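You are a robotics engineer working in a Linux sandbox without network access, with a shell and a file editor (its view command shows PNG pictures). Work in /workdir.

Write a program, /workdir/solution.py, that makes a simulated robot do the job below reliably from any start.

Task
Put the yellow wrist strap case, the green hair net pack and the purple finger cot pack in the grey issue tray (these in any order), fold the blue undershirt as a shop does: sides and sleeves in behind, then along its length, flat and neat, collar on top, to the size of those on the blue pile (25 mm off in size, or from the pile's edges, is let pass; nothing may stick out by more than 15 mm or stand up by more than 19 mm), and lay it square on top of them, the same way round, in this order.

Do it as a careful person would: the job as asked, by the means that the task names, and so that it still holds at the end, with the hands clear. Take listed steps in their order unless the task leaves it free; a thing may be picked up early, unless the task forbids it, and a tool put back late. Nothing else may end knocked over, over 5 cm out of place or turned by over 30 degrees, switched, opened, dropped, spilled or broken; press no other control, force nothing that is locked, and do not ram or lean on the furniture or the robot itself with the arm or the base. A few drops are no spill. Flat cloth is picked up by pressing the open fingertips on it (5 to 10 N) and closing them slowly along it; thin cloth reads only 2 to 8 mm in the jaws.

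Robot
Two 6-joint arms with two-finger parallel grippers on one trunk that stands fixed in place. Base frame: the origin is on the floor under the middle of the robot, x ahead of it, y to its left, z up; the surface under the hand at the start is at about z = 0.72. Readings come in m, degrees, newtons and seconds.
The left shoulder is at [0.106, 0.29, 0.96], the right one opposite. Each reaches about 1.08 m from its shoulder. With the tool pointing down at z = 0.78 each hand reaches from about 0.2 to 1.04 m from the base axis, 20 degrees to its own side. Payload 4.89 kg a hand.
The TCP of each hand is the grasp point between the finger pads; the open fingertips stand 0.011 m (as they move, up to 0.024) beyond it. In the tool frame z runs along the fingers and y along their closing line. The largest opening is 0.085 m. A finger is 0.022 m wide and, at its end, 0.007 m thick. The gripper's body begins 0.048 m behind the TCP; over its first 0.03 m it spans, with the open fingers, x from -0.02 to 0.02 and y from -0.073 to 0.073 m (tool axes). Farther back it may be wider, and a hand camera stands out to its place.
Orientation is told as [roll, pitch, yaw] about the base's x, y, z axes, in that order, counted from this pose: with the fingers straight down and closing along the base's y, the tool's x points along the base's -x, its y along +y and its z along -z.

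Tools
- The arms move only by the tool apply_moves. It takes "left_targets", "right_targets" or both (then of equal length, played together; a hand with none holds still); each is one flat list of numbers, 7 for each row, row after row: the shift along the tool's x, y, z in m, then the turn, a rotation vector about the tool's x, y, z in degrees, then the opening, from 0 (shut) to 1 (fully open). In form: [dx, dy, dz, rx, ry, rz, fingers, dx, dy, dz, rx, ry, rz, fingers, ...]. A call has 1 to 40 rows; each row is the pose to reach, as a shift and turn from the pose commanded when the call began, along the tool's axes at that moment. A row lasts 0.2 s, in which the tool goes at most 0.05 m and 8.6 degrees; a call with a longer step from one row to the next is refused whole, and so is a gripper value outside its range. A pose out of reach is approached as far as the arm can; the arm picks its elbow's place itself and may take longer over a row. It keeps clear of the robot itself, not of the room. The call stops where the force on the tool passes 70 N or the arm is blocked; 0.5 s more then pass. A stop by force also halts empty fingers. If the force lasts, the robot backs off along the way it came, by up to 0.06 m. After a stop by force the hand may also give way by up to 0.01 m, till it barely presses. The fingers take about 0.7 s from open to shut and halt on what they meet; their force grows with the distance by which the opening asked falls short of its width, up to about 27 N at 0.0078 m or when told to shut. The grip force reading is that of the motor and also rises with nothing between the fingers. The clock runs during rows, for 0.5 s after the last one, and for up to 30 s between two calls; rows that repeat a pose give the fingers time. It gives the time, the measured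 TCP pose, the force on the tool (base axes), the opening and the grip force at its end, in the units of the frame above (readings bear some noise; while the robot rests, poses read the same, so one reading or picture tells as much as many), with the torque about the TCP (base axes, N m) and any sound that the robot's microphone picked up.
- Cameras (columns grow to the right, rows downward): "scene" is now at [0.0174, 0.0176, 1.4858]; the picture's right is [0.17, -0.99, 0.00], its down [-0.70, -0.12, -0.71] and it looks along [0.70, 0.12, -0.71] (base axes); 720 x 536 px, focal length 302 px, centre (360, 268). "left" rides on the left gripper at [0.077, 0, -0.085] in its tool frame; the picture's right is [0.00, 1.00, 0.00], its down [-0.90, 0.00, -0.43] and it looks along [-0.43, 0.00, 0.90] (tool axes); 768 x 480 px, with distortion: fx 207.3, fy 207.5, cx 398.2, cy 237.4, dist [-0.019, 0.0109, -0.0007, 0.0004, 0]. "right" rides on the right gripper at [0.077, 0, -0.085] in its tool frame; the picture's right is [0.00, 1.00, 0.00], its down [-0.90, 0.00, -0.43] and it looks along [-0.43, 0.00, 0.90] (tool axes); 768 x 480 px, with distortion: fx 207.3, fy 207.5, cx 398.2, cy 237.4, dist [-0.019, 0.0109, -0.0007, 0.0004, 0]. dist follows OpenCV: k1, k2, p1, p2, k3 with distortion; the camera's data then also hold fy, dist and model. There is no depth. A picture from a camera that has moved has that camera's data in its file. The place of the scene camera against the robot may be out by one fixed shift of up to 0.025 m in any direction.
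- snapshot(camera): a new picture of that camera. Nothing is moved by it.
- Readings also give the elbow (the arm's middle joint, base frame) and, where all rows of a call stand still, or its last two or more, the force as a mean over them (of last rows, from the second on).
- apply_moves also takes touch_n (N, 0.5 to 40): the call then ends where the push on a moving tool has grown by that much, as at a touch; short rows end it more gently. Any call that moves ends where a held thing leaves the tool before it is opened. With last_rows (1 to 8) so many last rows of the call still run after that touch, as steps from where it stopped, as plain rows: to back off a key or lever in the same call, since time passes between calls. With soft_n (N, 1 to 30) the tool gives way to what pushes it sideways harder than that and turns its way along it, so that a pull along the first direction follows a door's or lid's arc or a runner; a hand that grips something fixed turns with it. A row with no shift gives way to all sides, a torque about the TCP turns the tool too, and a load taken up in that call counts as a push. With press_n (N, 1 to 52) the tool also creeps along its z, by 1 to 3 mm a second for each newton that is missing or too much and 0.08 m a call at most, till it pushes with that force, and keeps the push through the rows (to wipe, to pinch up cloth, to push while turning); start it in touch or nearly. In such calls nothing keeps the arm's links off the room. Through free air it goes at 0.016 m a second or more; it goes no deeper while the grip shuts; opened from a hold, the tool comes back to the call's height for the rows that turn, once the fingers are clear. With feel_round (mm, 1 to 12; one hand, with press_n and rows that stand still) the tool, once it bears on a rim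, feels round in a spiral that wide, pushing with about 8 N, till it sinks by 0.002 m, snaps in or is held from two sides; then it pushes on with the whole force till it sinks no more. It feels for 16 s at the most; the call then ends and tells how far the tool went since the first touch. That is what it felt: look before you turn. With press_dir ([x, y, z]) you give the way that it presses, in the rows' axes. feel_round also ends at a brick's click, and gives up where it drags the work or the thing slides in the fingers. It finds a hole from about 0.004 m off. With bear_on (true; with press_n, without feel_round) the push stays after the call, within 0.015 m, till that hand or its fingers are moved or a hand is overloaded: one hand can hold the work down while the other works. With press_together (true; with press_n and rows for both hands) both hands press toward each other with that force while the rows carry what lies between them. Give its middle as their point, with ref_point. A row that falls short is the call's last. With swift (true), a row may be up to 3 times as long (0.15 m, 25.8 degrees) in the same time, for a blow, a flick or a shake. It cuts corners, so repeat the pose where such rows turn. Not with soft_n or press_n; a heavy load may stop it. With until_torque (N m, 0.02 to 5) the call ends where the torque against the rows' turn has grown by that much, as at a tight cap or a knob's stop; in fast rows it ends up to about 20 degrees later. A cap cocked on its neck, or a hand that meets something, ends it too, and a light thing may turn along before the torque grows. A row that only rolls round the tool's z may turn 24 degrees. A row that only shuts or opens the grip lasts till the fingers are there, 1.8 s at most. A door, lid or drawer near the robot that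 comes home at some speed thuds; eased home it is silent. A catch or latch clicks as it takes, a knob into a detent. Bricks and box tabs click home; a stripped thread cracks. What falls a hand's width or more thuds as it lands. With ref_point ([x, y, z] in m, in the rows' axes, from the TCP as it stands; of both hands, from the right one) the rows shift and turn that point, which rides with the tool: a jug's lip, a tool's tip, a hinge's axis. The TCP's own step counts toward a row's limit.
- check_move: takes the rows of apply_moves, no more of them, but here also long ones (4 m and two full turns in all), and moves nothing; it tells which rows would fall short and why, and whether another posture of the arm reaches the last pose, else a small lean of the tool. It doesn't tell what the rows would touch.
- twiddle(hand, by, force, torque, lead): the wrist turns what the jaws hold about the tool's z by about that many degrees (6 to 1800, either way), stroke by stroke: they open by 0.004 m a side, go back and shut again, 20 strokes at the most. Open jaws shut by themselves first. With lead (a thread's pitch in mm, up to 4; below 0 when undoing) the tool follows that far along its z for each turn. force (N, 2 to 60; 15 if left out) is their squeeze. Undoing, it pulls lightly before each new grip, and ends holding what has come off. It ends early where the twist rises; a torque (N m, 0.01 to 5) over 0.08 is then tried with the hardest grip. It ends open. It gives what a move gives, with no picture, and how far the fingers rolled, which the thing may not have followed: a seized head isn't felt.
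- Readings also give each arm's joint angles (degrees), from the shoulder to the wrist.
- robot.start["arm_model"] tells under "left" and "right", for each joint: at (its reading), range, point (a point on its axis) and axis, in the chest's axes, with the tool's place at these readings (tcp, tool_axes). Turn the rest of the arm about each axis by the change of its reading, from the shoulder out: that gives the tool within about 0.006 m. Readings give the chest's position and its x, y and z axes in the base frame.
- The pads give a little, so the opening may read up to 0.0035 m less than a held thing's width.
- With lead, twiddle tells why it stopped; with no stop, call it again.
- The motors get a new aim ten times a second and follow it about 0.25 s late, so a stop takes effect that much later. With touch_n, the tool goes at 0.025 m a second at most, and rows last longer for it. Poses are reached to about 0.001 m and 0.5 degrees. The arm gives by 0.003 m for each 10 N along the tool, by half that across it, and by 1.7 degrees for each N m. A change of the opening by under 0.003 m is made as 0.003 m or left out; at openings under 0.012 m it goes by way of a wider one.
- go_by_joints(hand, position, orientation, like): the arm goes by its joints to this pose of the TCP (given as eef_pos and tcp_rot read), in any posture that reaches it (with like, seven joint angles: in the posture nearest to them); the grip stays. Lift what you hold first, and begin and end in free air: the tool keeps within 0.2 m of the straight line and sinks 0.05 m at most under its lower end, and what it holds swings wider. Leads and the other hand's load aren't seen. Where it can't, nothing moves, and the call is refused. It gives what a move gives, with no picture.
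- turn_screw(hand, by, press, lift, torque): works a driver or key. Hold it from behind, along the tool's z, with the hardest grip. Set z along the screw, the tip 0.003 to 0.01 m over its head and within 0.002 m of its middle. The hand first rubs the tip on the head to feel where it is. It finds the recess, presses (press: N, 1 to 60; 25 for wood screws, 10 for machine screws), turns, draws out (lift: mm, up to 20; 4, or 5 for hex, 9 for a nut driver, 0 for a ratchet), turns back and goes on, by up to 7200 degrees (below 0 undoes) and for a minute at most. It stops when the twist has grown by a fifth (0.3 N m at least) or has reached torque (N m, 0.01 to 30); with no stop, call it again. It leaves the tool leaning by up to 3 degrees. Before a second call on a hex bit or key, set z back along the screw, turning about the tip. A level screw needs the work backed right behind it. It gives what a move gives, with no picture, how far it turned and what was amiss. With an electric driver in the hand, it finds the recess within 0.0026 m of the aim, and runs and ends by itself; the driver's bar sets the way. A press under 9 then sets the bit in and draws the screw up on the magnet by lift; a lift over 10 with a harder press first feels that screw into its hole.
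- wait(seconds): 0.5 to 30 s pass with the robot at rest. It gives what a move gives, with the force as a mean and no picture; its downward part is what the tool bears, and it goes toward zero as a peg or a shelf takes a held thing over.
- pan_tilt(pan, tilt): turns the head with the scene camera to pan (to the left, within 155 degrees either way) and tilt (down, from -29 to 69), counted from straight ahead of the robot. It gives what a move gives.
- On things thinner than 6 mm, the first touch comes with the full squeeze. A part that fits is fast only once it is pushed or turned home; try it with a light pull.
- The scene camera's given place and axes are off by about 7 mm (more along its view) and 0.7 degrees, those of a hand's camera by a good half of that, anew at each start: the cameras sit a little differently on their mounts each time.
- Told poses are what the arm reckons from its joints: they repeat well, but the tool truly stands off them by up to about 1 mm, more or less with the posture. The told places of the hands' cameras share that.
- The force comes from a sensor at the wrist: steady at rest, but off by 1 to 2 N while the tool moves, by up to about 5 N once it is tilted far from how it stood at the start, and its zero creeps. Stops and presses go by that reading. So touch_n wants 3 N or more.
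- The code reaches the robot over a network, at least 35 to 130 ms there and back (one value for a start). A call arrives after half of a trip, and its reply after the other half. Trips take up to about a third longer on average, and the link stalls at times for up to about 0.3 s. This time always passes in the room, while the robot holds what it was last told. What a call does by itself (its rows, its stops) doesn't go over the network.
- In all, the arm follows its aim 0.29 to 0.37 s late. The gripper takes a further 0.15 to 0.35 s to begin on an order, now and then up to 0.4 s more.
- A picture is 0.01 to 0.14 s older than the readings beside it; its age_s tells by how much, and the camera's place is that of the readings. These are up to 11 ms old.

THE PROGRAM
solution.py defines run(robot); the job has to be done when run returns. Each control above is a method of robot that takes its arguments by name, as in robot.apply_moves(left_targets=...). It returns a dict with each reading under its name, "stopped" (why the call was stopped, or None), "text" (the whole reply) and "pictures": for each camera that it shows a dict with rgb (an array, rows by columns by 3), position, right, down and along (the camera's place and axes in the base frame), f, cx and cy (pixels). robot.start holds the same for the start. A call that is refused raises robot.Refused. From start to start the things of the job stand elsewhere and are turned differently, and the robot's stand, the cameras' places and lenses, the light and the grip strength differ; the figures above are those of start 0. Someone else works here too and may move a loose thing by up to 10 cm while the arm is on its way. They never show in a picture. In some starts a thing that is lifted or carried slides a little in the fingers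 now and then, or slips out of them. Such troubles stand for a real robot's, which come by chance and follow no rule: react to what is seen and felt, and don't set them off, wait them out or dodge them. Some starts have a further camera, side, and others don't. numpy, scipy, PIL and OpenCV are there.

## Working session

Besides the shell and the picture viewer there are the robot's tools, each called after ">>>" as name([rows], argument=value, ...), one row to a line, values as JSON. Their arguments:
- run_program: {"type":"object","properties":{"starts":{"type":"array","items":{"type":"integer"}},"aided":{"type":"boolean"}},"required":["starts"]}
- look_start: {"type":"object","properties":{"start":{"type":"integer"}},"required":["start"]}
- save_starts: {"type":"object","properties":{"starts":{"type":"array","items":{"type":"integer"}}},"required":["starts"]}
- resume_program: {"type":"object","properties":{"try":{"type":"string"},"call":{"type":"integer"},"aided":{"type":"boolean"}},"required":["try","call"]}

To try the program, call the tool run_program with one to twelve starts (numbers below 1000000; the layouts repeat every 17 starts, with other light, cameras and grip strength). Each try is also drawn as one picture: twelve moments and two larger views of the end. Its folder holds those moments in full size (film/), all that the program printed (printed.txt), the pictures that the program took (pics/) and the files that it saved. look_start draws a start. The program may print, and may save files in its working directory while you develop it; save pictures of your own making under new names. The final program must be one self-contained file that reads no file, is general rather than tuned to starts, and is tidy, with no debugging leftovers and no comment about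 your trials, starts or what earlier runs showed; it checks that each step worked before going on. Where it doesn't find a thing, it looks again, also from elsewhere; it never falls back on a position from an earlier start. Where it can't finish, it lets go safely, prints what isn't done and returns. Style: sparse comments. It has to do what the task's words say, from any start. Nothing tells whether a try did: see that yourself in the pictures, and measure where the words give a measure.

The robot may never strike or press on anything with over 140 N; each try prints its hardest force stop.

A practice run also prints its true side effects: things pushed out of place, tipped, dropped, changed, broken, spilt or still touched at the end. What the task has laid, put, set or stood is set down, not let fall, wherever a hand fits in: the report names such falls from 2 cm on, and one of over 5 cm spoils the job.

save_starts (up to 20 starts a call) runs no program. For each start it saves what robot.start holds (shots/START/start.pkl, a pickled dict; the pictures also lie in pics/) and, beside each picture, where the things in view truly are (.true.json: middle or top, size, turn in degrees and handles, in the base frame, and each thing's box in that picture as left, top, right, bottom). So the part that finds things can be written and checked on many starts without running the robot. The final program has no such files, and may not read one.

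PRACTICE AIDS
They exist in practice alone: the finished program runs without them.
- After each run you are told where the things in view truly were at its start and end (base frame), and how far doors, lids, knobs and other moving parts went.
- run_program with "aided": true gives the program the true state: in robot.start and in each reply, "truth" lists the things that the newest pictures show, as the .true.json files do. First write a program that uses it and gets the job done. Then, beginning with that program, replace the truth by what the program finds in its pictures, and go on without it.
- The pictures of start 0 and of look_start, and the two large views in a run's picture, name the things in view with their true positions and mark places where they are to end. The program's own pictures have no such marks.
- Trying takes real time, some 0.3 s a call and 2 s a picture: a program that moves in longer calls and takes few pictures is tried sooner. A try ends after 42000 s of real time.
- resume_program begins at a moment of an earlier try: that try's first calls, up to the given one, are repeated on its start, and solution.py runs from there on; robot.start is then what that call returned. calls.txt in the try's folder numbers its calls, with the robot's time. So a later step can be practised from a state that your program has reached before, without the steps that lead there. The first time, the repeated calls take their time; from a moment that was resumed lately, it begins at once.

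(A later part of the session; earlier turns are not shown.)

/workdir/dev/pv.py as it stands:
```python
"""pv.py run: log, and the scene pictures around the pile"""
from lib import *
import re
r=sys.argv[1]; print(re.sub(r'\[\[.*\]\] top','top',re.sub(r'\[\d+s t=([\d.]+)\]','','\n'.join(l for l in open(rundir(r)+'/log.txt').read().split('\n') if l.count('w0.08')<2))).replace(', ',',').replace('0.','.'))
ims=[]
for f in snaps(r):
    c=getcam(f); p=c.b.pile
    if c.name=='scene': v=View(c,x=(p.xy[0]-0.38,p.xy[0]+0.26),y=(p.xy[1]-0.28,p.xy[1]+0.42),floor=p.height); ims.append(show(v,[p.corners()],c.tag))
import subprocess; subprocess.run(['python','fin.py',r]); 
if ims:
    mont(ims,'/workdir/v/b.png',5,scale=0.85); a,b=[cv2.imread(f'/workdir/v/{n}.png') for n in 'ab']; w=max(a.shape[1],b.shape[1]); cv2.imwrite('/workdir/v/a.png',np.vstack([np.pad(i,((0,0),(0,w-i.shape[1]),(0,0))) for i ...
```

```bash
cd /workdir/dev && python pv.py 061_34 | cut -c1-200
```

```text
061_34 6 out near,right / far,left [[1.0, 2.0], [-14.0, 12.0]] 1.1s
061_34 9 out near,right / far,left [[-89.0, -1.0], [49.0, 22.0]] 1.0s
061_34 12 out near,right / far,left [[-55.0, -2.0], [34.0, 7.0]] 1.0s
STAGE lay_on_pile t 24.6 [[.0493,.1548],[.3225,.1359]]
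  snap v001 right top .766 P.336,-.503,-108 P.349,-.505,-107 P.344,-.495,-109
#2  6 |l [.049,.33,.33] F[.4,-.3,.2] w.0847 |r [.328,-.503,.075] F[-.1,.2,1.2] w.0699 
#3  1 |r [.328,-.503,.073] F[-.1,.5,2.9] w.0699 
#4  1 |r [.328,-.503,.073] F[-.2,.5,4.1] w.0699 
#5  1 |r [.328,-.503,.072] F[-.2,.5,4.9] w.0699 
#6  1 |r [.328,-.503,.072] F[-1.0,.6,6.2] w.0703 
#7  13 press_n=8.0 |r [.124,-.411,.071] F[5.9,-2.3,8.7] w.0711 
  snap v002 right top .766 P.131,-.412,-108 P.144,-.414,-107 P.140,-.404,-109
  snap v003 left top .766 P.131,-.412,-108 P.144,-.414,-107 P.140,-.404,-109
#10  19 |l [.301,.119,.029] F[.4,1.4,4.3] w.011 |r [.066,.152,.092] F[.5,.7,-.4] w.0619 
#11  17 |l [.299,.104,.038] F[.6,-.7,4.5] w.0106 |r [.068,.136,.027] F[1.0,3.9,1.4] w.008 
#12  28 |l [-.068,-.214,.396] F[.4,-2.3,-1.0] w.0103 |r [-.124,-.422,.392] F[.4,2.8,-.2] w.0065 
#13  13 |l [.223,-.306,.11] F[-.8,-2.0,.4] w.0103 |r [.183,-.522,.108] F[-1.8,2.1,-.4] w.0061 
#14  7 |l [.211,-.281,.197] F[.4,-.7,-1.0] w.0357 |r [.201,-.553,.104] F[-2.3,.8,.2] w.0061 
  snap v004 right top .825 P.137,-.417,-111 P.145,-.414,-107 P.140,-.404,-110
  snap v005 right top .825 P.137,-.417,-111 P.145,-.414,-107 P.140,-.404,-110
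  snap v006 right top .825 P.137,-.417,-111 P.145,-.414,-107 P.140,-.404,-110
SURVEY 6
  snap v007 right top .835 P.137,-.417,-111 P.145,-.414,-107 P.140,-.404,-110
  snap v008 right top .835 P.137,-.417,-111 P.145,-.414,-107 P.140,-.404,-110
  snap v009 right top .835 P.137,-.417,-111 P.145,-.414,-107 P.140,-.404,-110
SURVEY 9
  snap v010 right top .824 P.333,-.520,-109 P.341,-.518,-106 P.337,-.509,-108
  snap v011 right top .824 P.333,-.520,-109 P.341,-.518,-106 P.337,-.509,-108
  snap v012 right top .824 P.333,-.520,-109 P.341,-.518,-106 P.337,-.509,-108
SURVEY 12
```

```bash
cd /workdir; ls; wc -l parts/*.py; cat mk.sh; cat parts/a_core.py
```

```text
__pycache__
dev
mk.sh
old
parts
parts_bak_049
parts_bak_056
parts_bak_057
pics
runs
shots
solution.py
start0
v
  311 parts/a_core.py
  375 parts/b_see.py
  343 parts/d_bench.py
   65 parts/dbg.py
  242 parts/e_cloth.py
  388 parts/f_shirt.py
   53 parts/g_run.py
 1777 total
(cat parts/?_*.py parts/dbg.py; python dev/states.py; for n in "$@"; do cat dev/$n.py; done) > solution.py; python -m py_compile solution.py
import contextlib
import functools
import itertools
import math

import cv2
import numpy as np
from scipy import ndimage, optimize
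from scipy.spatial import cKDTree
from scipy.spatial.distance import cdist
from scipy.spatial.transform import Rotation

HANDS = ("left", "right")
SIDE = {"left": 1, "right": -1}
OTHER = {"left": "right", "right": "left"}
UP = np.array([0.0, 0.0, 1.0])
SPAN = np.array([-1.0, 1.0])
TOOL_DOWN = np.diag([-1.0, 1.0, -1.0])
CUBE = np.array([[x, y, z] for z in (1, -1) for x, y in ((-1, 1), (-1, -1), (1, -1), (1, 1))], float)
JAW = 0.085
TABLE_HEIGHT, TABLE_WIDTH, WALL_GAP = 0.72, 1.4, 0.012
UPPER_ARM, FOREARM, WRIST_OFFSET, WRIST_LINK, TOOL_LINK = 0.425, 0.392, 0.134, 0.1, 0.242


class Trouble(Exception):
    """A step did not work."""


class Missed(Trouble):
    """A grip found no cloth, so the shirt still lies as it did."""


class WrongEnd(Trouble):
    """The right hand holds a sleeve instead of the hem."""


# ---------------------------------------------------------------- geometry

def norm(v):
    return float(np.linalg.norm(v))


def unit(v):
    return np.asarray(v, float) / max(norm(v), 1e-9)


def heading(v):
    return math.degrees(math.atan2(v[1], v[0]))


def direction(degrees):
    return np.array([math.cos(math.radians(degrees)), math.sin(math.radians(degrees))])


def across(v):
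    return np.array([-v[1], v[0]])


def wrap(angle, period=360.0):
    return (angle + period / 2) % period - period / 2


def at(xy, z):
    return np.array([xy[0], xy[1], z], float)


def turn(axis, degrees):
    return Rotation.from_rotvec(unit(axis) * degrees, degrees=True).as_matrix()


def tool(yaw=0.0, lean=0.0):
    """Fingers down, then tipped by `lean` toward the heading `yaw`; the jaws close across it."""
    return turn(UP, yaw) @ turn([0, 1, 0], -lean) @ TOOL_DOWN


def tip_drop(axes, width):
    """How far the lowest point of the fingers lies under the TCP."""
    reach = 0.0245 - 0.057 + math.sqrt(0.057 ** 2 - (width / 2 - 0.005) ** 2)
    return reach * -axes[2, 2] + 0.011 * abs(axes[2, 0]) + width / 2 * abs(axes[2, 1])


# ---------------------------------------------------------------- arms

class Pose:
    def __init__(self, p, axes, width):
        self.p, self.axes, self.width = np.array(p, float), axes, width

    def but(self, p=None, axes=None, width=None, by=0.0):
        return Pose(np.add(self.p if p is None else p, by),
                    self.axes if axes is None else axes,
                    self.width if width is None else width)

    def yaw(self):
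        x, y, _ = self.axes.T
        return heading([y[1] - x[0], -y[0] - x[1]])

    def turn_to(self, other):
        return Rotation.from_matrix(self.axes.T @ other.axes).as_rotvec(degrees=True)

    def toward(self, other, f, spin):
        return Pose(self.p + (other.p - self.p) * f, self.axes @ turn(spin, norm(spin) * f),
                    self.width + (other.width - self.width) * f)

    def solids(self, slack=0.0):
        """The gripper as boxes, each given by its corners."""
        half, tip = self.width / 2, tip_drop(TOOL_DOWN, self.width)
        parts = (([0, half + 0.005, tip - 0.019], [0.0125, 0.007, 0.021]),
                 ([0, half + 0.011, tip - 0.027], [0.011, 0.008, 0.02]),
                 ([0, half + 0.018, tip - 0.056], [0.018, 0.017, 0.019]),
                 ([0, half * 0.7 + 0.022, tip - 0.08], [0.02, 0.03, 0.016]),
                 ([0, 0.015, -0.08], [0.034, 0.025, 0.012]))
        return [self.p + (np.multiply(middle, [1, side, 1]) + CUBE * np.add(size, slack)) @ self.axes.T
                for side in (1, -1) for middle, size in parts]


class Arms:
    """Queues rows for both hands, in the table's frame: x from its front edge, z from its top."""

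    def __init__(self, robot):
        self.robot = robot
        self.reading = robot.start
        self.walls, self.obstacles = SPAN * math.inf, []
        self.clear()
        self.set_frame(UP * TABLE_HEIGHT, np.eye(3))

    def clear(self):
        self.queue = {h: [] for h in HANDS}

    def set_frame(self, origin, frame):
        self.origin, self.frame = origin, frame
        chest = np.array(self.reading["chest position"])
        self.base = {h: self.local(chest + [0.06, 0.42 * SIDE[h], 0.0]) for h in HANDS}
        self.sent = {h: self.measured(h) for h in HANDS}

    def local(self, point):
        return (np.asarray(point) - self.origin) @ self.frame

    def measured(self, hand):
        axes = Rotation.from_euler("xyz", self.reading[hand + "_tcp_rot"], degrees=True).as_matrix()
        return Pose(self.local(self.reading[hand + "_eef_pos"]), self.frame.T @ axes @ TOOL_DOWN,
                    min(self.width(hand), JAW))

    def width(self, hand):
        return self.reading[hand + "_gripper_width"]

    def squeezes(self, hand):
        return self.reading[hand + "_finger_force"] > 4 and self.width(hand) > self.pose(hand).width + 0.0003

    def force(self, hand):
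        return self.reading[hand + "_wrist_force"] @ self.frame

    def pose(self, hand):
        return self.queue[hand][-1] if self.queue[hand] else self.sent[hand]

    def bearing(self, hand, xy):
        """Heading of the arm's plane when the hand stands over xy."""
        v = np.asarray(xy)[:2] - self.base[hand][:2]
        return heading(v) + SIDE[hand] * math.degrees(math.asin(min(1.0, WRIST_OFFSET / norm(v))))

    def links(self, hand, p, axes, slack=1.0):
        """The arm's joints from the shoulder to the TCP, or None if the pose is out of reach."""
        base, side, z = self.base[hand], SIDE[hand], axes[:, 2]
        wrist = p - TOOL_LINK * z
        if norm((wrist - base)[:2]) < 0.2:
            return None
        out = at(direction(self.bearing(hand, wrist)), 0)
        pitch = at(across(out), 0)
        if abs(z @ pitch) > 0.94:
            return None
        link = unit(np.cross(z, pitch))
        knuckle = wrist - WRIST_LINK * link
        r, h = (knuckle - base) @ out, knuckle[2] - base[2]
        cos = (r * r + h * h - UPPER_ARM ** 2 - FOREARM ** 2) / (2 * UPPER_ARM * FOREARM)
        if not -0.88 - 0.03 * slack < cos < 0.975 + 0.024 * slack:
            return None
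        bend = math.acos(cos)
        lift = math.atan2(r, h) - math.atan2(FOREARM * math.sin(bend), UPPER_ARM + FOREARM * cos)
        nod = math.degrees(lift + bend + math.atan2(link[2], link @ out))
        if not (-1.6 < lift < 1.9 and -60 < nod < 268 + 6 * slack and axes[:, 0] @ link < 0.985):
            return None
        elbow = base + UPPER_ARM * (out * math.sin(lift) + UP * math.cos(lift))
        inward = -side * WRIST_OFFSET * pitch
        return np.array([base, base + inward, elbow + inward, elbow, knuckle - inward, knuckle, wrist, p])

    def roll(self, hand, pose):
        z = pose.axes[:, 2]
        link = np.cross(z, at(direction(self.bearing(hand, pose.p - TOOL_LINK * z) + 90), 0))
        return heading([-pose.axes[:, 0] @ link, pose.axes[:, 1] @ link])

    def reaches(self, hand, pose):
        if self.links(hand, pose.p, pose.axes, 0.0) is None:
            return False
        balls = self.balls(hand, pose)
        return self.wall_gap(balls) > 0.016 and (balls[:80, 2] - balls[:80, 3]).min() > 0

    def overlap(self, pose, steepness=10.0):
        """How far the gripper would have to rise to clear the obstacles, whose sides count as slopes."""
        points = np.vstack(pose.solids())
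        return max([(box.height - steepness * (box.outside(points) - 0.015).clip(0) - points[:, 2]).max()
                    for box in self.obstacles] + [-1.0])

    def wall_gap(self, balls):
        return ((self.walls - balls[:, 1:2]) * SPAN - balls[:, 3:]).min()

    def balls(self, hand, pose):
        """The arm as a chain of balls (x, y, z, radius), or None if the pose is out of reach."""
        links = self.links(hand, pose.p, pose.axes)
        if links is None:
            return None
        base, shoulder, upper, elbow, fore, knuckle, wrist, _ = links
        beyond = lambda a, b: a + 0.028 * unit(a - b)
        on_tool = lambda *v: pose.p + pose.axes @ v
        half = 0.035 + pose.width / 5
        starts, ends, radii = map(np.array, zip(
            (base, beyond(shoulder, base), 0.06), (shoulder, upper, 0.058), (beyond(upper, elbow), elbow, 0.06),
            (elbow, fore, 0.042), (beyond(fore, knuckle), knuckle, 0.042), (beyond(knuckle, wrist), wrist, 0.042),
            (on_tool(0, 0, -0.27), on_tool(0, 0, -0.1), 0.042),
            (on_tool(0.04, 0, -0.12), on_tool(0.08, 0, -0.095), 0.022),
            (on_tool(0, -half, -0.075), on_tool(0, half, -0.075), 0.024),
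            (on_tool(0, 0, -0.05), on_tool(0, 0, 0.01), 0.015)))
        return np.c_[np.linspace(starts, ends, 10, axis=1).reshape(-1, 3), np.repeat(radii, 10)]

    def gap(self, poses, walls=True):
        """Free space between the arms and to the walls; negative also if a pose is out of reach."""
        a, b = (self.balls(h, poses[h]) for h in HANDS)
        if a is None or b is None:
            return -1.0
        between = (cdist(a[:, :3], b[:, :3]) - a[:, 3:] - b[:, 3]).min()
        return min(between, self.wall_gap(a), self.wall_gap(b)) if walls else between

    def go(self, goals, speed=0.5, rows=1):
        """Queues straight moves that begin and end together."""
        if len(goals) > 1:
            self.level()
        spins = {}
        for hand, goal in goals.items():
            start = self.pose(hand)
            spins[hand] = start.turn_to(goal)
            if abs(self.roll(hand, goal) - self.roll(hand, start) - spins[hand][2]) > 180:
                spins[hand] -= 360 * unit(spins[hand])
            rows = max(rows, math.ceil(norm(goal.p - start.p) / (0.2 * speed)),
                       math.ceil(norm(spins[hand]) / (8.4 if speed < 0.25 else 20)))
        for hand, goal in goals.items():
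            start = self.pose(hand)
            self.queue[hand] += [start.toward(goal, (i + 1) / rows, spins[hand]) for i in range(rows)]

    def move(self, hand, p=None, axes=None, width=None, by=0.0, speed=0.5, rows=1):
        self.go({hand: self.pose(hand).but(p, axes, width, by)}, speed, rows)

    def clearance(self):
        """The least gap between the arms over the queued rows."""
        return min((self.gap({h: (self.queue[h][row:] + [self.pose(h)])[0] for h in HANDS})
                    for row in range(max(map(len, self.queue.values())))), default=1.0)

    def travel(self, goals, speed=0.6):
        """Queues a way through free air on which the arms keep apart."""
        self.level()
        before, best = self.queue, (-math.inf, None)
        singly = [{h: goal} for h, goal in goals.items()]
        upright = {}
        for hand, goal in goals.items():
            middle = (self.pose(hand).p + goal.p) / 2
            out = (middle - self.base[hand])[:2]
            middle = at(self.base[hand][:2] + unit(out) * np.clip(norm(out), 0.5, 0.75), max(middle[2], 0.2))
            upright[hand] = Pose(middle, tool(self.bearing(hand, middle)), goal.width)
        for way in ([goals], singly, singly[::-1], [upright, goals], [upright] + singly, [upright] + singly[::-1]):
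            self.queue = {h: list(rows) for h, rows in before.items()}
            for leg in way:
                self.go(leg, speed)
                self.level()
            best = max(best, (self.clearance(), self.queue), key=lambda b: b[0])
            if best[0] > min(0.03, self.gap(self.sent), self.gap({h: self.pose(h) for h in HANDS})) - 0.002:
                break
        self.queue = best[1]

    def level(self, extra=0):
        count = max(map(len, self.queue.values())) + extra
        for hand in HANDS:
            self.queue[hand] += [self.pose(hand)] * (count - len(self.queue[hand]))

    def play(self, **options):
        """Runs the queued rows; gives the reason if they were stopped."""
        hands = [h for h in HANDS if self.queue[h]]
        self.level()
        clearance, queue = self.clearance(), self.queue
        self.clear()
        if clearance < min(0.006, self.gap(self.sent) - 0.002):
            raise Trouble("a move is out of reach or brings the arms too close together")
        for first in range(0, len(queue["left"]), 40):
            call, swift = dict(options), False
            for hand in hands:
                start, poses = self.sent[hand], queue[hand][first:first + 40]
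                call[hand + "_targets"] = [
                    float(x) for q in poses
                    for x in (*(start.axes.T @ (q.p - start.p)), *start.turn_to(q), np.clip(q.width / JAW, 0, 1))]
                swift |= any(norm(b.p - a.p) > 0.0495 or norm(a.turn_to(b)) > 8.5
                             for a, b in zip([start] + poses, poses))
            if swift:
                call["swift"] = True
            self.reading = self.robot.apply_moves(**call)
            stopped = self.reading["stopped"]
            for hand in hands:
                aim, real = queue[hand][first:first + 40][-1], self.measured(hand)
                if norm(aim.turn_to(real)) > 4:
                    aim = real.but(width=aim.width)
                elif stopped or "press_n" in options or norm(aim.p - real.p) > 0.02:
                    aim = aim.but(real.p)
                self.sent[hand] = aim
            if stopped:
                return stopped
        return None
```

```bash
cd /workdir; sed -n 1,520p parts/f_shirt.py
```

```text
# ---------------------------------------------------------------- the shirt

ROUNDS = 4
HANG = 0.61
NECK_TO_FOLD, FLAP = 0.058, 0.1
TRAIL, LAST_PULL = 0.08, 0.03
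LET_PASS, FOLDED_HEIGHT, STAND_UP = 0.025, 0.02, 0.019


class Shirt:
    """Spreads the shirt out along the table's front edge, collar to the left, folds it and lays it on the pile."""

    def __init__(self, bench):
        self.bench, self.arms, self.hands = bench, bench.arms, Hands(bench.arms)
        self.arms.obstacles = [bench.tray, bench.pile]
        self.pile_y = bench.pile.corners()[:, 1].max()
        self.mid_y = min(self.pile_y + 0.41, bench.left_end - 0.42)
        self.pile_home, self.on_pile, self.face_up = bench.pile.xy, False, True

    def outline(self, hand, xy, height=0.4, alone=False):
        return Outline(self.bench.look_at(hand, xy, height, alone=alone), self.bench.pile)

    def line(self, span, x, z, speed=0.24, tilt=0.0, skew=(0.0, 0.0)):
        """Carries the cloth taut along the table's edge; `skew` sets the right hand farther and higher."""
        half = math.sqrt(span ** 2 - norm(skew) ** 2) / 2
        left = self.mid_y + 0.3 if z < 0.45 else min(self.mid_y + 0.22, self.bench.left_end - 0.29)
        self.hands.carry([x, left, z], [x + skew[0], left - 2 * half, z + skew[1]], speed, tilt)

    def comb(self, span, x, z, skew=0.0):
        """Lets the cloth hang in front of the table and draws it up over the edge."""
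        self.line(span, -0.05, 0.4, 0.45, skew=(0, skew))
        self.line(span, -0.08, 0.08, 0.45, skew=(0, skew))
        self.arms.level(1)
        self.line(span, 0.05, 0.05, skew=skew * direction(25))
        self.line(span, x, z, skew=skew * direction(25))
        self.hands.check()

    def drape(self, hand):
        """Hangs the shirt from one hand and trails it along the table, to that hand's side."""
        hands, side = self.hands, SIDE[hand]
        start, end = (self.pile_y + 0.18, self.mid_y + 0.29) if hand == "left" else (min(self.mid_y + 0.08, 0.1), self.pile_y + 0.1)
        hands.haul({hand: hands.carrying(hand, [0.2, start, HANG + 0.15], -60 * side)}, 0.5)
        self.arms.level(2)
        hands.check([hand])
        hands.haul({hand: hands.carrying(hand, [0.2, start + 0.03 * side, HANG], -60 * side)}, 0.3)
        hands.haul({hand: hands.carrying(hand, [0.2, end, HANG - 0.4], -90 * side)}, 0.3)

    def put_down(self):
        """Lays what the hands hold on the table; tells which of them held it last."""
        arms, hands = self.arms, self.hands
        arms.clear()
        hand = next(filter(hands.holds, HANDS[::-1]), None)
        hands.release([h for h in HANDS if h != hand and arms.pose(h).width < 0.03])
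        if hand:
            arms.travel({OTHER[hand]: self.bench.resting(OTHER[hand])})
            self.drape(hand)
            self.lower(hand)
        return hand

    def lower(self, hand):
        hands = self.hands
        hands.haul({hand: hands.carrying(hand, at(hands.tip(hand), 0.05), hands.yaw(hand))})
        hands.release([hand])

    @retried
    def trail(self, hand, angle):
        """Picks the shirt up by its corner toward that heading and drapes it."""
        hands = self.hands
        corner = self.outline("right", [0.25, self.pile_y + 0.25], 0.44, alone=True).extreme(angle)
        shirt = self.outline(hand, corner + [0.03, 0.0], 0.33, alone=True)
        corner = shirt.extreme(angle)
        inward = shirt.inward(corner, 0.07)
        hands.pinch({hand: hands.touching(hand, corner + 0.03 * direction(inward), wrap(inward, 180), 0.035, 0.003)})
        self.arms.move(hand, by=0.085 * UP)
        self.drape(hand)

    @retried
    def take_diagonal(self):
        """Adds the trailing hem corner to the sleeve in the left hand, and spreads the shirt between the two."""
        hands = self.hands
        for again in range(2):
            if again:
                hands.haul({"right": hands.carrying("right", [0.36, self.pile_y + 0.22, 0.06], hands.yaw("right"))})
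                hands.release(["right"])
            corner = self.outline("right", [0.2, self.pile_y + 0.16], 0.36).extreme(-140)
            hands.scoop({"right": hands.scooping("right", corner, [50, 30, 70])})
            self.arms.move("right", by=0.05 * UP)
            self.line(0.58, 0.12, 0.52, 0.45)
            self.comb(hands.stretch(0.585, 0.76) - 0.015, 0.44, 0.16)
            if not Outline(self.bench.look("scene"), self.bench.pile).is_hem(210):
                break
        else:
            raise WrongEnd("the right hand does not get hold of the hem")
        hands.haul({"left": hands.carrying("left", at(hands.tip("left")[:2] - [0.02, 0.1], 0.07), -90)})
        hands.release(["left"])

    @retried
    def take_neck(self):
        """Changes the left hand's grip to the neck, above the right hand's hem corner, and lays the shirt out."""
        hands = self.hands
        tip, neck = self.outline("left", [0.2, self.mid_y + 0.03], 0.36).sleeve(210)
        seam = unit(tip - neck)
        xy = neck + 0.025 * seam + 0.016 * across(seam)
        hands.pinch({"left": hands.touching("left", xy, heading(hands.tip("right")[:2] - xy), 0.035)})
        hands.carry([0.17, self.mid_y + 0.07, 0.68], [0.25, self.mid_y - 0.17, 0.2], 0.45)
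        self.arms.level(2)
        self.line(0.54, 0.12, 0.5, 0.45, skew=(0, 0.1))
        span = hands.stretch(0.56, 0.7)
        self.comb(span - 0.01, 0.37, 0.07, np.interp(span, (0.56, 0.68), (0.03, 0.1)))
        hands.carry(at(hands.tip("left")[:2] - [0, 0.005], 0.045), at(hands.tip("right")[:2] + [0, 0.005], 0.03))
        hands.release()

    @retried
    def fold_far_side(self):
        """Picks the shirt up along the near side's fold and lays it out on its other face, that side folded in."""
        hands = self.hands
        shirt = self.outline("left", [0.24, self.mid_y + 0.2])
        tip, neck = shirt.sleeve(170)
        seam = unit(tip - neck)
        shoulder = shirt.inside(neck + 0.077 * seam, across(seam), 0.021)
        shirt = self.outline("right", [0.24, self.mid_y - 0.22])
        corner = shirt.extreme(240)
        side = unit(shirt.edge(corner + [0.1, 0.18], 180) - corner)
        hem = shirt.inside(corner - FLAP * across(side), side, 0.022)
        if not 0.5 < norm(shoulder - hem) < 0.64:
            raise Trouble("the shirt does not lie at its full length")
        hands.pinch({"left": hands.touching("left", shoulder, -90, 0.05),
                     "right": hands.touching("right", hem, heading(side), 0.07)})
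        span = hands.span()
        self.line(span, 0.2, 0.2, 0.4)
        self.line(span + 0.02, 0.15, 0.52, 0.45)
        span = hands.stretch(0.6, 0.68) - 0.02
        self.comb(span, 0.44, 0.07)
        self.line(span - 0.025, 0.49, 0.05, tilt=-20)
        hands.release()

    @retried
    def fold_near_side(self):
        """Draws the shirt to the table's edge by sleeve and hem corner, and folds them in."""
        hands = self.hands
        shirt = self.outline("left", [0.24, self.mid_y + 0.2])
        sleeve, neck = shirt.sleeve(165)
        inward = shirt.inward(sleeve)
        shirt = self.outline("right", [0.28, self.mid_y - 0.22], 0.44)
        corner = shirt.extreme(230)
        top = neck - [NECK_TO_FOLD, 0.03]
        bottom = shirt.edge(corner + [0.2, 0.1], 0) - [self.bench.pile.width - 0.012, 0]
        hands.scoop({"left": hands.scooping("left", sleeve, [np.clip(inward, -35, -5)], 0.03),
                     "right": hands.scooping("right", corner, [35, 20, 5], 0.035)})
        over = across(unit(bottom - top))
        grips = np.array([hands.tip(h)[:2] for h in HANDS])
        flaps = (top - grips) @ over
        feet = grips + np.outer(flaps, over) + [0.03 - min(top[0], bottom[0]), 0]
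        for part, rise, tilt in ((-1, 0, 20), (-0.55, 0.45, 10), (0.1, 0.65, 0), (0.65, 0.5, -20), (1, 0.03, -40)):
            hands.carry(*[at(foot + part * flap * over, 0.022 + rise * flap)
                          for foot, flap in zip(feet, flaps - [0.035 * (part > 0), 0])], 0.2, tilt)
        hands.check()
        hands.release()

    def take_edge(self, shirt, corners, hands, depth, thickness):
        """Scoops up the edge between two corners, close to them."""
        line, options = unit(corners["right"] - corners["left"]), {}
        for hand in hands:
            inner = corners[hand] + 0.022 * SIDE[hand] * line + depth * across(line)
            reach = np.clip(norm(shirt.edge(inner, heading(line) - 90) - inner), depth - 0.005, 0.07)
            options[hand] = self.hands.scooping(hand, inner - reach * across(line),
                                                heading(line) + 90 - np.array([0, 15, 30]) * SIDE[hand], reach, thickness)
        self.hands.scoop(options)

    @retried
    def fold_length(self):
        """Lays the hem on the shoulders, away from the tray; gives the shoulders' corners, near and far."""
        hands = self.hands
        shoulders = self.outline("left", [0.18, self.mid_y + 0.22]).shoulders()
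        shirt = self.outline("right", [0.18, self.mid_y - 0.22])
        self.take_edge(shirt, {"left": shirt.extreme(225), "right": shirt.extreme(-45)}, HANDS, 0.034, 0.008)
        span = hands.span() + 0.006
        length = norm(shoulders.mean(axis=0) - (hands.tip("left") + hands.tip("right"))[:2] / 2) - 0.024

        def hold(part, rise, tilt):
            line = unit(shoulders[1] - shoulders[0]) if part > 0.4 else direction(0)
            middle = shoulders.mean(axis=0) - (0.024 + (1 - part) * length) * across(line)
            hands.carry(*[at(middle + side * span / 2 * line, 0.005 + rise * length / 2) for side in SPAN], 0.24, tilt, 8)

        hold(0.25, 0.66, -10)
        shift = shoulders[1, 1] - max(self.bench.left_end - 0.45, self.pile_y + 0.36)
        if shift > 0:
            hold(0.39, 1.2, -10)
            shoulders = shoulders - [0, shift]
            hold(0.39, 1.25, -10)
        hold(0.47, 0.97, -10)
        hands.check()
        shoulders = Outline(self.bench.look("left"), self.bench.pile).shoulders()
        for part, rise, tilt in ((0.56, 0.91, -15), (0.75, 0.62, -25), (0.91, 0.32, -35), (1, 0.08, -45)):
            hold(part, rise, (tilt, -10))
        hands.check()
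        hands.wipe_off(HANDS, np.array([0.0, 0.045, -0.008]))
        return shoulders

    def way_near(self):
        """The shift that brings the pile within the left hand's reach, yet leaves room for the folded shirt."""
        pile, room = self.bench.pile, self.bench.left_end - 0.8 - self.pile_y
        ways = itertools.product(np.arange(0, min(0.105 - pile.xy[0], -0.005), -0.01), np.arange(0, 0.2, 0.01))
        for way in sorted(ways, key=lambda way: norm(way) + 5 * max(way[1], room)):
            if self.hands.carrying("left", at(pile.point(0.105, 0.1) + way, 0.09), pile.yaw + 90):
                return np.array(way)
        raise Trouble("the left hand does not reach the pile")

    def bring_pile_near(self):
        bench = self.bench
        for _ in range(3):
            bench.measure_pile()
            pile = self.arms.obstacles[1] = bench.pile
            way = self.way_near()
            if not way.any():
                return
            way += 0.008 * unit(way)
            self.hands.slide("right", pile.xy, way, pile.yaw, pile.height)
            pile.xy = pile.xy + way
        raise Trouble("the pile does not follow the hand")

    def push_pile_home(self):
        """Pushes on the lowest shirt's near and left side, with the open fingertips."""
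        arms, pile = self.arms, self.bench.pile
        for yaw, size in ((pile.yaw - 90, pile.width), (pile.yaw, pile.length)):
            way = direction(yaw)
            distance = (self.pile_home - pile.xy) @ way
            if distance > 0.012:
                poses = [Pose(at(pile.xy - (size / 2 + 0.035) * way, 0.009) - tip_drop(TOOL_DOWN, JAW) * axes[:, 2], axes, JAW)
                         for axes in (turn(at(-across(way), 0), lean) @ tool(wrap(yaw - 45, 180) + 45) for lean in (30, 20, 10))]
                pose = next((pose for pose in poses if arms.reaches("right", pose.but(by=0.14 * UP))), poses[-1])
                arms.travel({"left": self.bench.resting("left"), "right": pose.but(by=0.14 * UP)})
                arms.go({"right": pose}, 0.24)
                arms.move("right", by=at((distance + 0.028) * way, 0), speed=0.12)
                arms.move("right", by=at(-0.02 * way, 0))
                arms.move("right", by=0.14 * UP)
                arms.play()
                pile.xy = pile.xy + distance * way

    @retried
    def lay_on_pile(self, shoulders):
        """Turns the packet over by its shoulders, lays it short of the pile and draws it flat onto it."""
        self.bring_pile_near()
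        hands, pile = self.hands, self.bench.pile
        shirt = self.outline("left", shoulders.mean(axis=0) - [-0.04, 0.14], alone=True)
        packet = Box.around(shirt.view.before(shirt.points, 0.012), 0.03)
        along = across(unit(shoulders[1] - shoulders[0]))
        missing = HANDS
        for depth in (0.036, 0.048, 0.06):
            self.take_edge(shirt, dict(zip(HANDS, shoulders[::-1])), missing, depth, 0.014)
            missing = [h for h in HANDS if self.arms.width(h) < 0.006]
            if not missing:
                break
            hands.release(missing)
        else:
            raise Trouble("hem and shoulders do not come up together")
        grips = np.array([hands.tip(h)[:2] for h in HANDS])
        goals = np.array([pile.point(v @ along + 0.008, -v @ across(along)) for v in grips - packet.xy])
        radius = (grips.mean(axis=0) - packet.xy) @ along + packet.length / 2
        goals[0] -= 0.012 * direction(pile.yaw)
        span, turned = hands.span(), heading(goals[0] - goals[1])

        def hang(xy, z, line, tilt=0.0):
            hands.carry(at(xy + direction(line) * span / 2, z), at(xy - direction(line) * span / 2, z), 0.24, tilt, 8)

        line = heading(grips[0] - grips[1])
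        for cos, sin in map(direction, (10, 25, 60, 90)):
            hang(grips.mean(axis=0) - radius * (1 - cos) * along, 0.01 + radius * sin, line)
        end = goals.mean(axis=0) - LAST_PULL * direction(pile.yaw - 30)
        hang(grips.mean(axis=0) - radius * along, radius + 0.1, line + 20)
        hang(end - (radius + 0.04) * direction(pile.yaw), radius + 0.1, turned)
        hands.check()
        span -= np.clip((hands.tension() - 4) * 0.0015, -0.004, 0.02)
        for angle, trail in ((95, 0.06), (60, TRAIL), (30, TRAIL), (15, TRAIL / 2)):
            cos, sin = (radius - trail) * direction(angle)
            hang(end + (cos - radius) * direction(pile.yaw), pile.height + 0.01 + sin, turned)
        hang(end, pile.height + 0.032, turned, -20)
        hands.check()
        hands.release(["left"])
        hands.haul({"right": hands.carrying("right", at(goals[1], pile.height + 0.03), hands.yaw("right"),
                                            30 * unit(pile.xy - goals[1]))}, 0.15)
        hands.check(["right"])
        hands.wipe_off(["right"], at(0.05 * direction(pile.yaw - 8), -0.004))
        self.on_pile = True

    def survey(self):
        arms, pile, cameras = self.arms, self.bench.pile, []
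        leans = [turn(at(direction(pile.yaw - 90), 0), lean) @ tool(pile.yaw + 90, -6) for lean in (0, 10, 20, 30)]
        for place in ((0.06, 0.025), (0.0, -0.035), (-0.06, 0.025)):
            poses = [Pose(at(pile.point(*place), pile.height + 0.33) - axes @ EYE, axes, JAW) for axes in leans]
            arms.travel({"left": self.bench.resting("left"),
                         "right": next((pose for pose in poses if arms.reaches("right", pose)), poses[0])})
            arms.level(1)
            arms.play()
            cameras.append(self.bench.look("right").camera)
        return Relief(cameras, pile)

    def stroke(self, start, end):
        """Strokes lightly over the folded shirt, between places given along and across the pile."""
        arms, pile = self.arms, self.bench.pile
        way = pile.point(*end) - pile.point(*start)
        poses = [self.hands.carrying("right", at(pile.point(*place), pile.height), wrap(heading(way), 180),
                                     -20 * unit(way), 0.015) for place in (start, end)]
        if all(poses):
            start, end = (pose.but(at(pose.p, tip_drop(pose.axes, pose.width) + pile.height + 0.012)) for pose in poses)
            arms.travel({"right": start.but(by=0.05 * UP)})
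            arms.go({"right": start}, 0.15)
            arms.go({"right": end}, 0.15)
            arms.move("right", by=0.05 * UP)

    def pat(self, place):
        """Presses on the folded shirt, at a place given along and across the pile."""
        arms, pile = self.arms, self.bench.pile
        room = np.array([pile.length / 2 - 0.025, pile.width / 2 - 0.018])
        pose = self.hands.carrying("right", at(pile.point(*np.clip(place, -room, room)), pile.height),
                                   pile.yaw + 90 * (room - np.abs(place)).argmin(), width=0.02)
        if pose:
            pose = pose.but(at(pose.p, tip_drop(pose.axes, pose.width) + pile.height + 0.007))
            arms.travel({"right": pose.but(by=0.045 * UP)})
            arms.go({"right": pose}, 0.12)
            arms.move("right")
            arms.move("right", by=0.045 * UP)

    def smooth(self):
        """Pats down what stands up, and measures the shirt against the pile."""
        pile, relief = self.bench.pile, self.survey()
        for limit in (0.029, 0.034):
            lumps = sorted(relief.lumps(limit)[:6], key=heading)
            if not lumps:
                break
            for place in lumps:
                self.pat(place)
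            relief = self.survey()
        edges = relief.bounds() * SPAN[:, None] - [pile.length / 2, pile.width / 2]
        self.face_up = relief.printed
        if not self.face_up:
            raise Trouble("the collar is not on top")
        if max(np.abs(edges).max(), np.abs(edges.sum(axis=0)).max()) > LET_PASS:
            raise Trouble("the folded shirt does not match the pile's edges")
        if relief.lumps(FOLDED_HEIGHT + STAND_UP):
            raise Trouble("the folded shirt does not lie flat")

    @retried
    def take_off_pile(self):
        pile = self.bench.pile
        xy = pile.point(0.1, 0.08 if self.face_up else -0.08)
        self.hands.pinch({"right": self.hands.touching("right", xy, pile.yaw, 0.04, pile.height + 0.008)})
        self.arms.move("right", by=0.1 * UP, speed=0.2)
        self.hands.haul({"right": self.hands.carrying("right", at(pile.xy, 0.45), pile.yaw)})
        self.hands.check(["right"])
        self.on_pile = False

    def start_over(self, wrong_end):
        """Hangs the shirt by what was its lowest corner, till the left hand holds a sleeve."""
        if self.on_pile:
            self.take_off_pile()
            wrong_end = True
        hand = self.put_down()
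        if not hand:
            hand = "right"
            self.trail(hand, -130)
            self.lower(hand)
        self.trail("left", -90 * SIDE[hand])
        if (hand == "right") == wrong_end:
            self.lower("left")
            self.trail("left", -90)

    def fold_and_lay(self):
        self.bench.robot.pan_tilt(pan=0, tilt=35)
        failure = None
        for _ in range(ROUNDS):
            try:
                if failure:
                    print(f"Starting the shirt over: {failure}.")
                    self.start_over(isinstance(failure, WrongEnd))
                else:
                    self.trail("left", 120)
                self.take_diagonal()
                self.take_neck()
                self.fold_far_side()
                self.fold_near_side()
                self.lay_on_pile(self.fold_length())
                return self.smooth()
            except Trouble as trouble:
                failure = trouble
        raise failure
```

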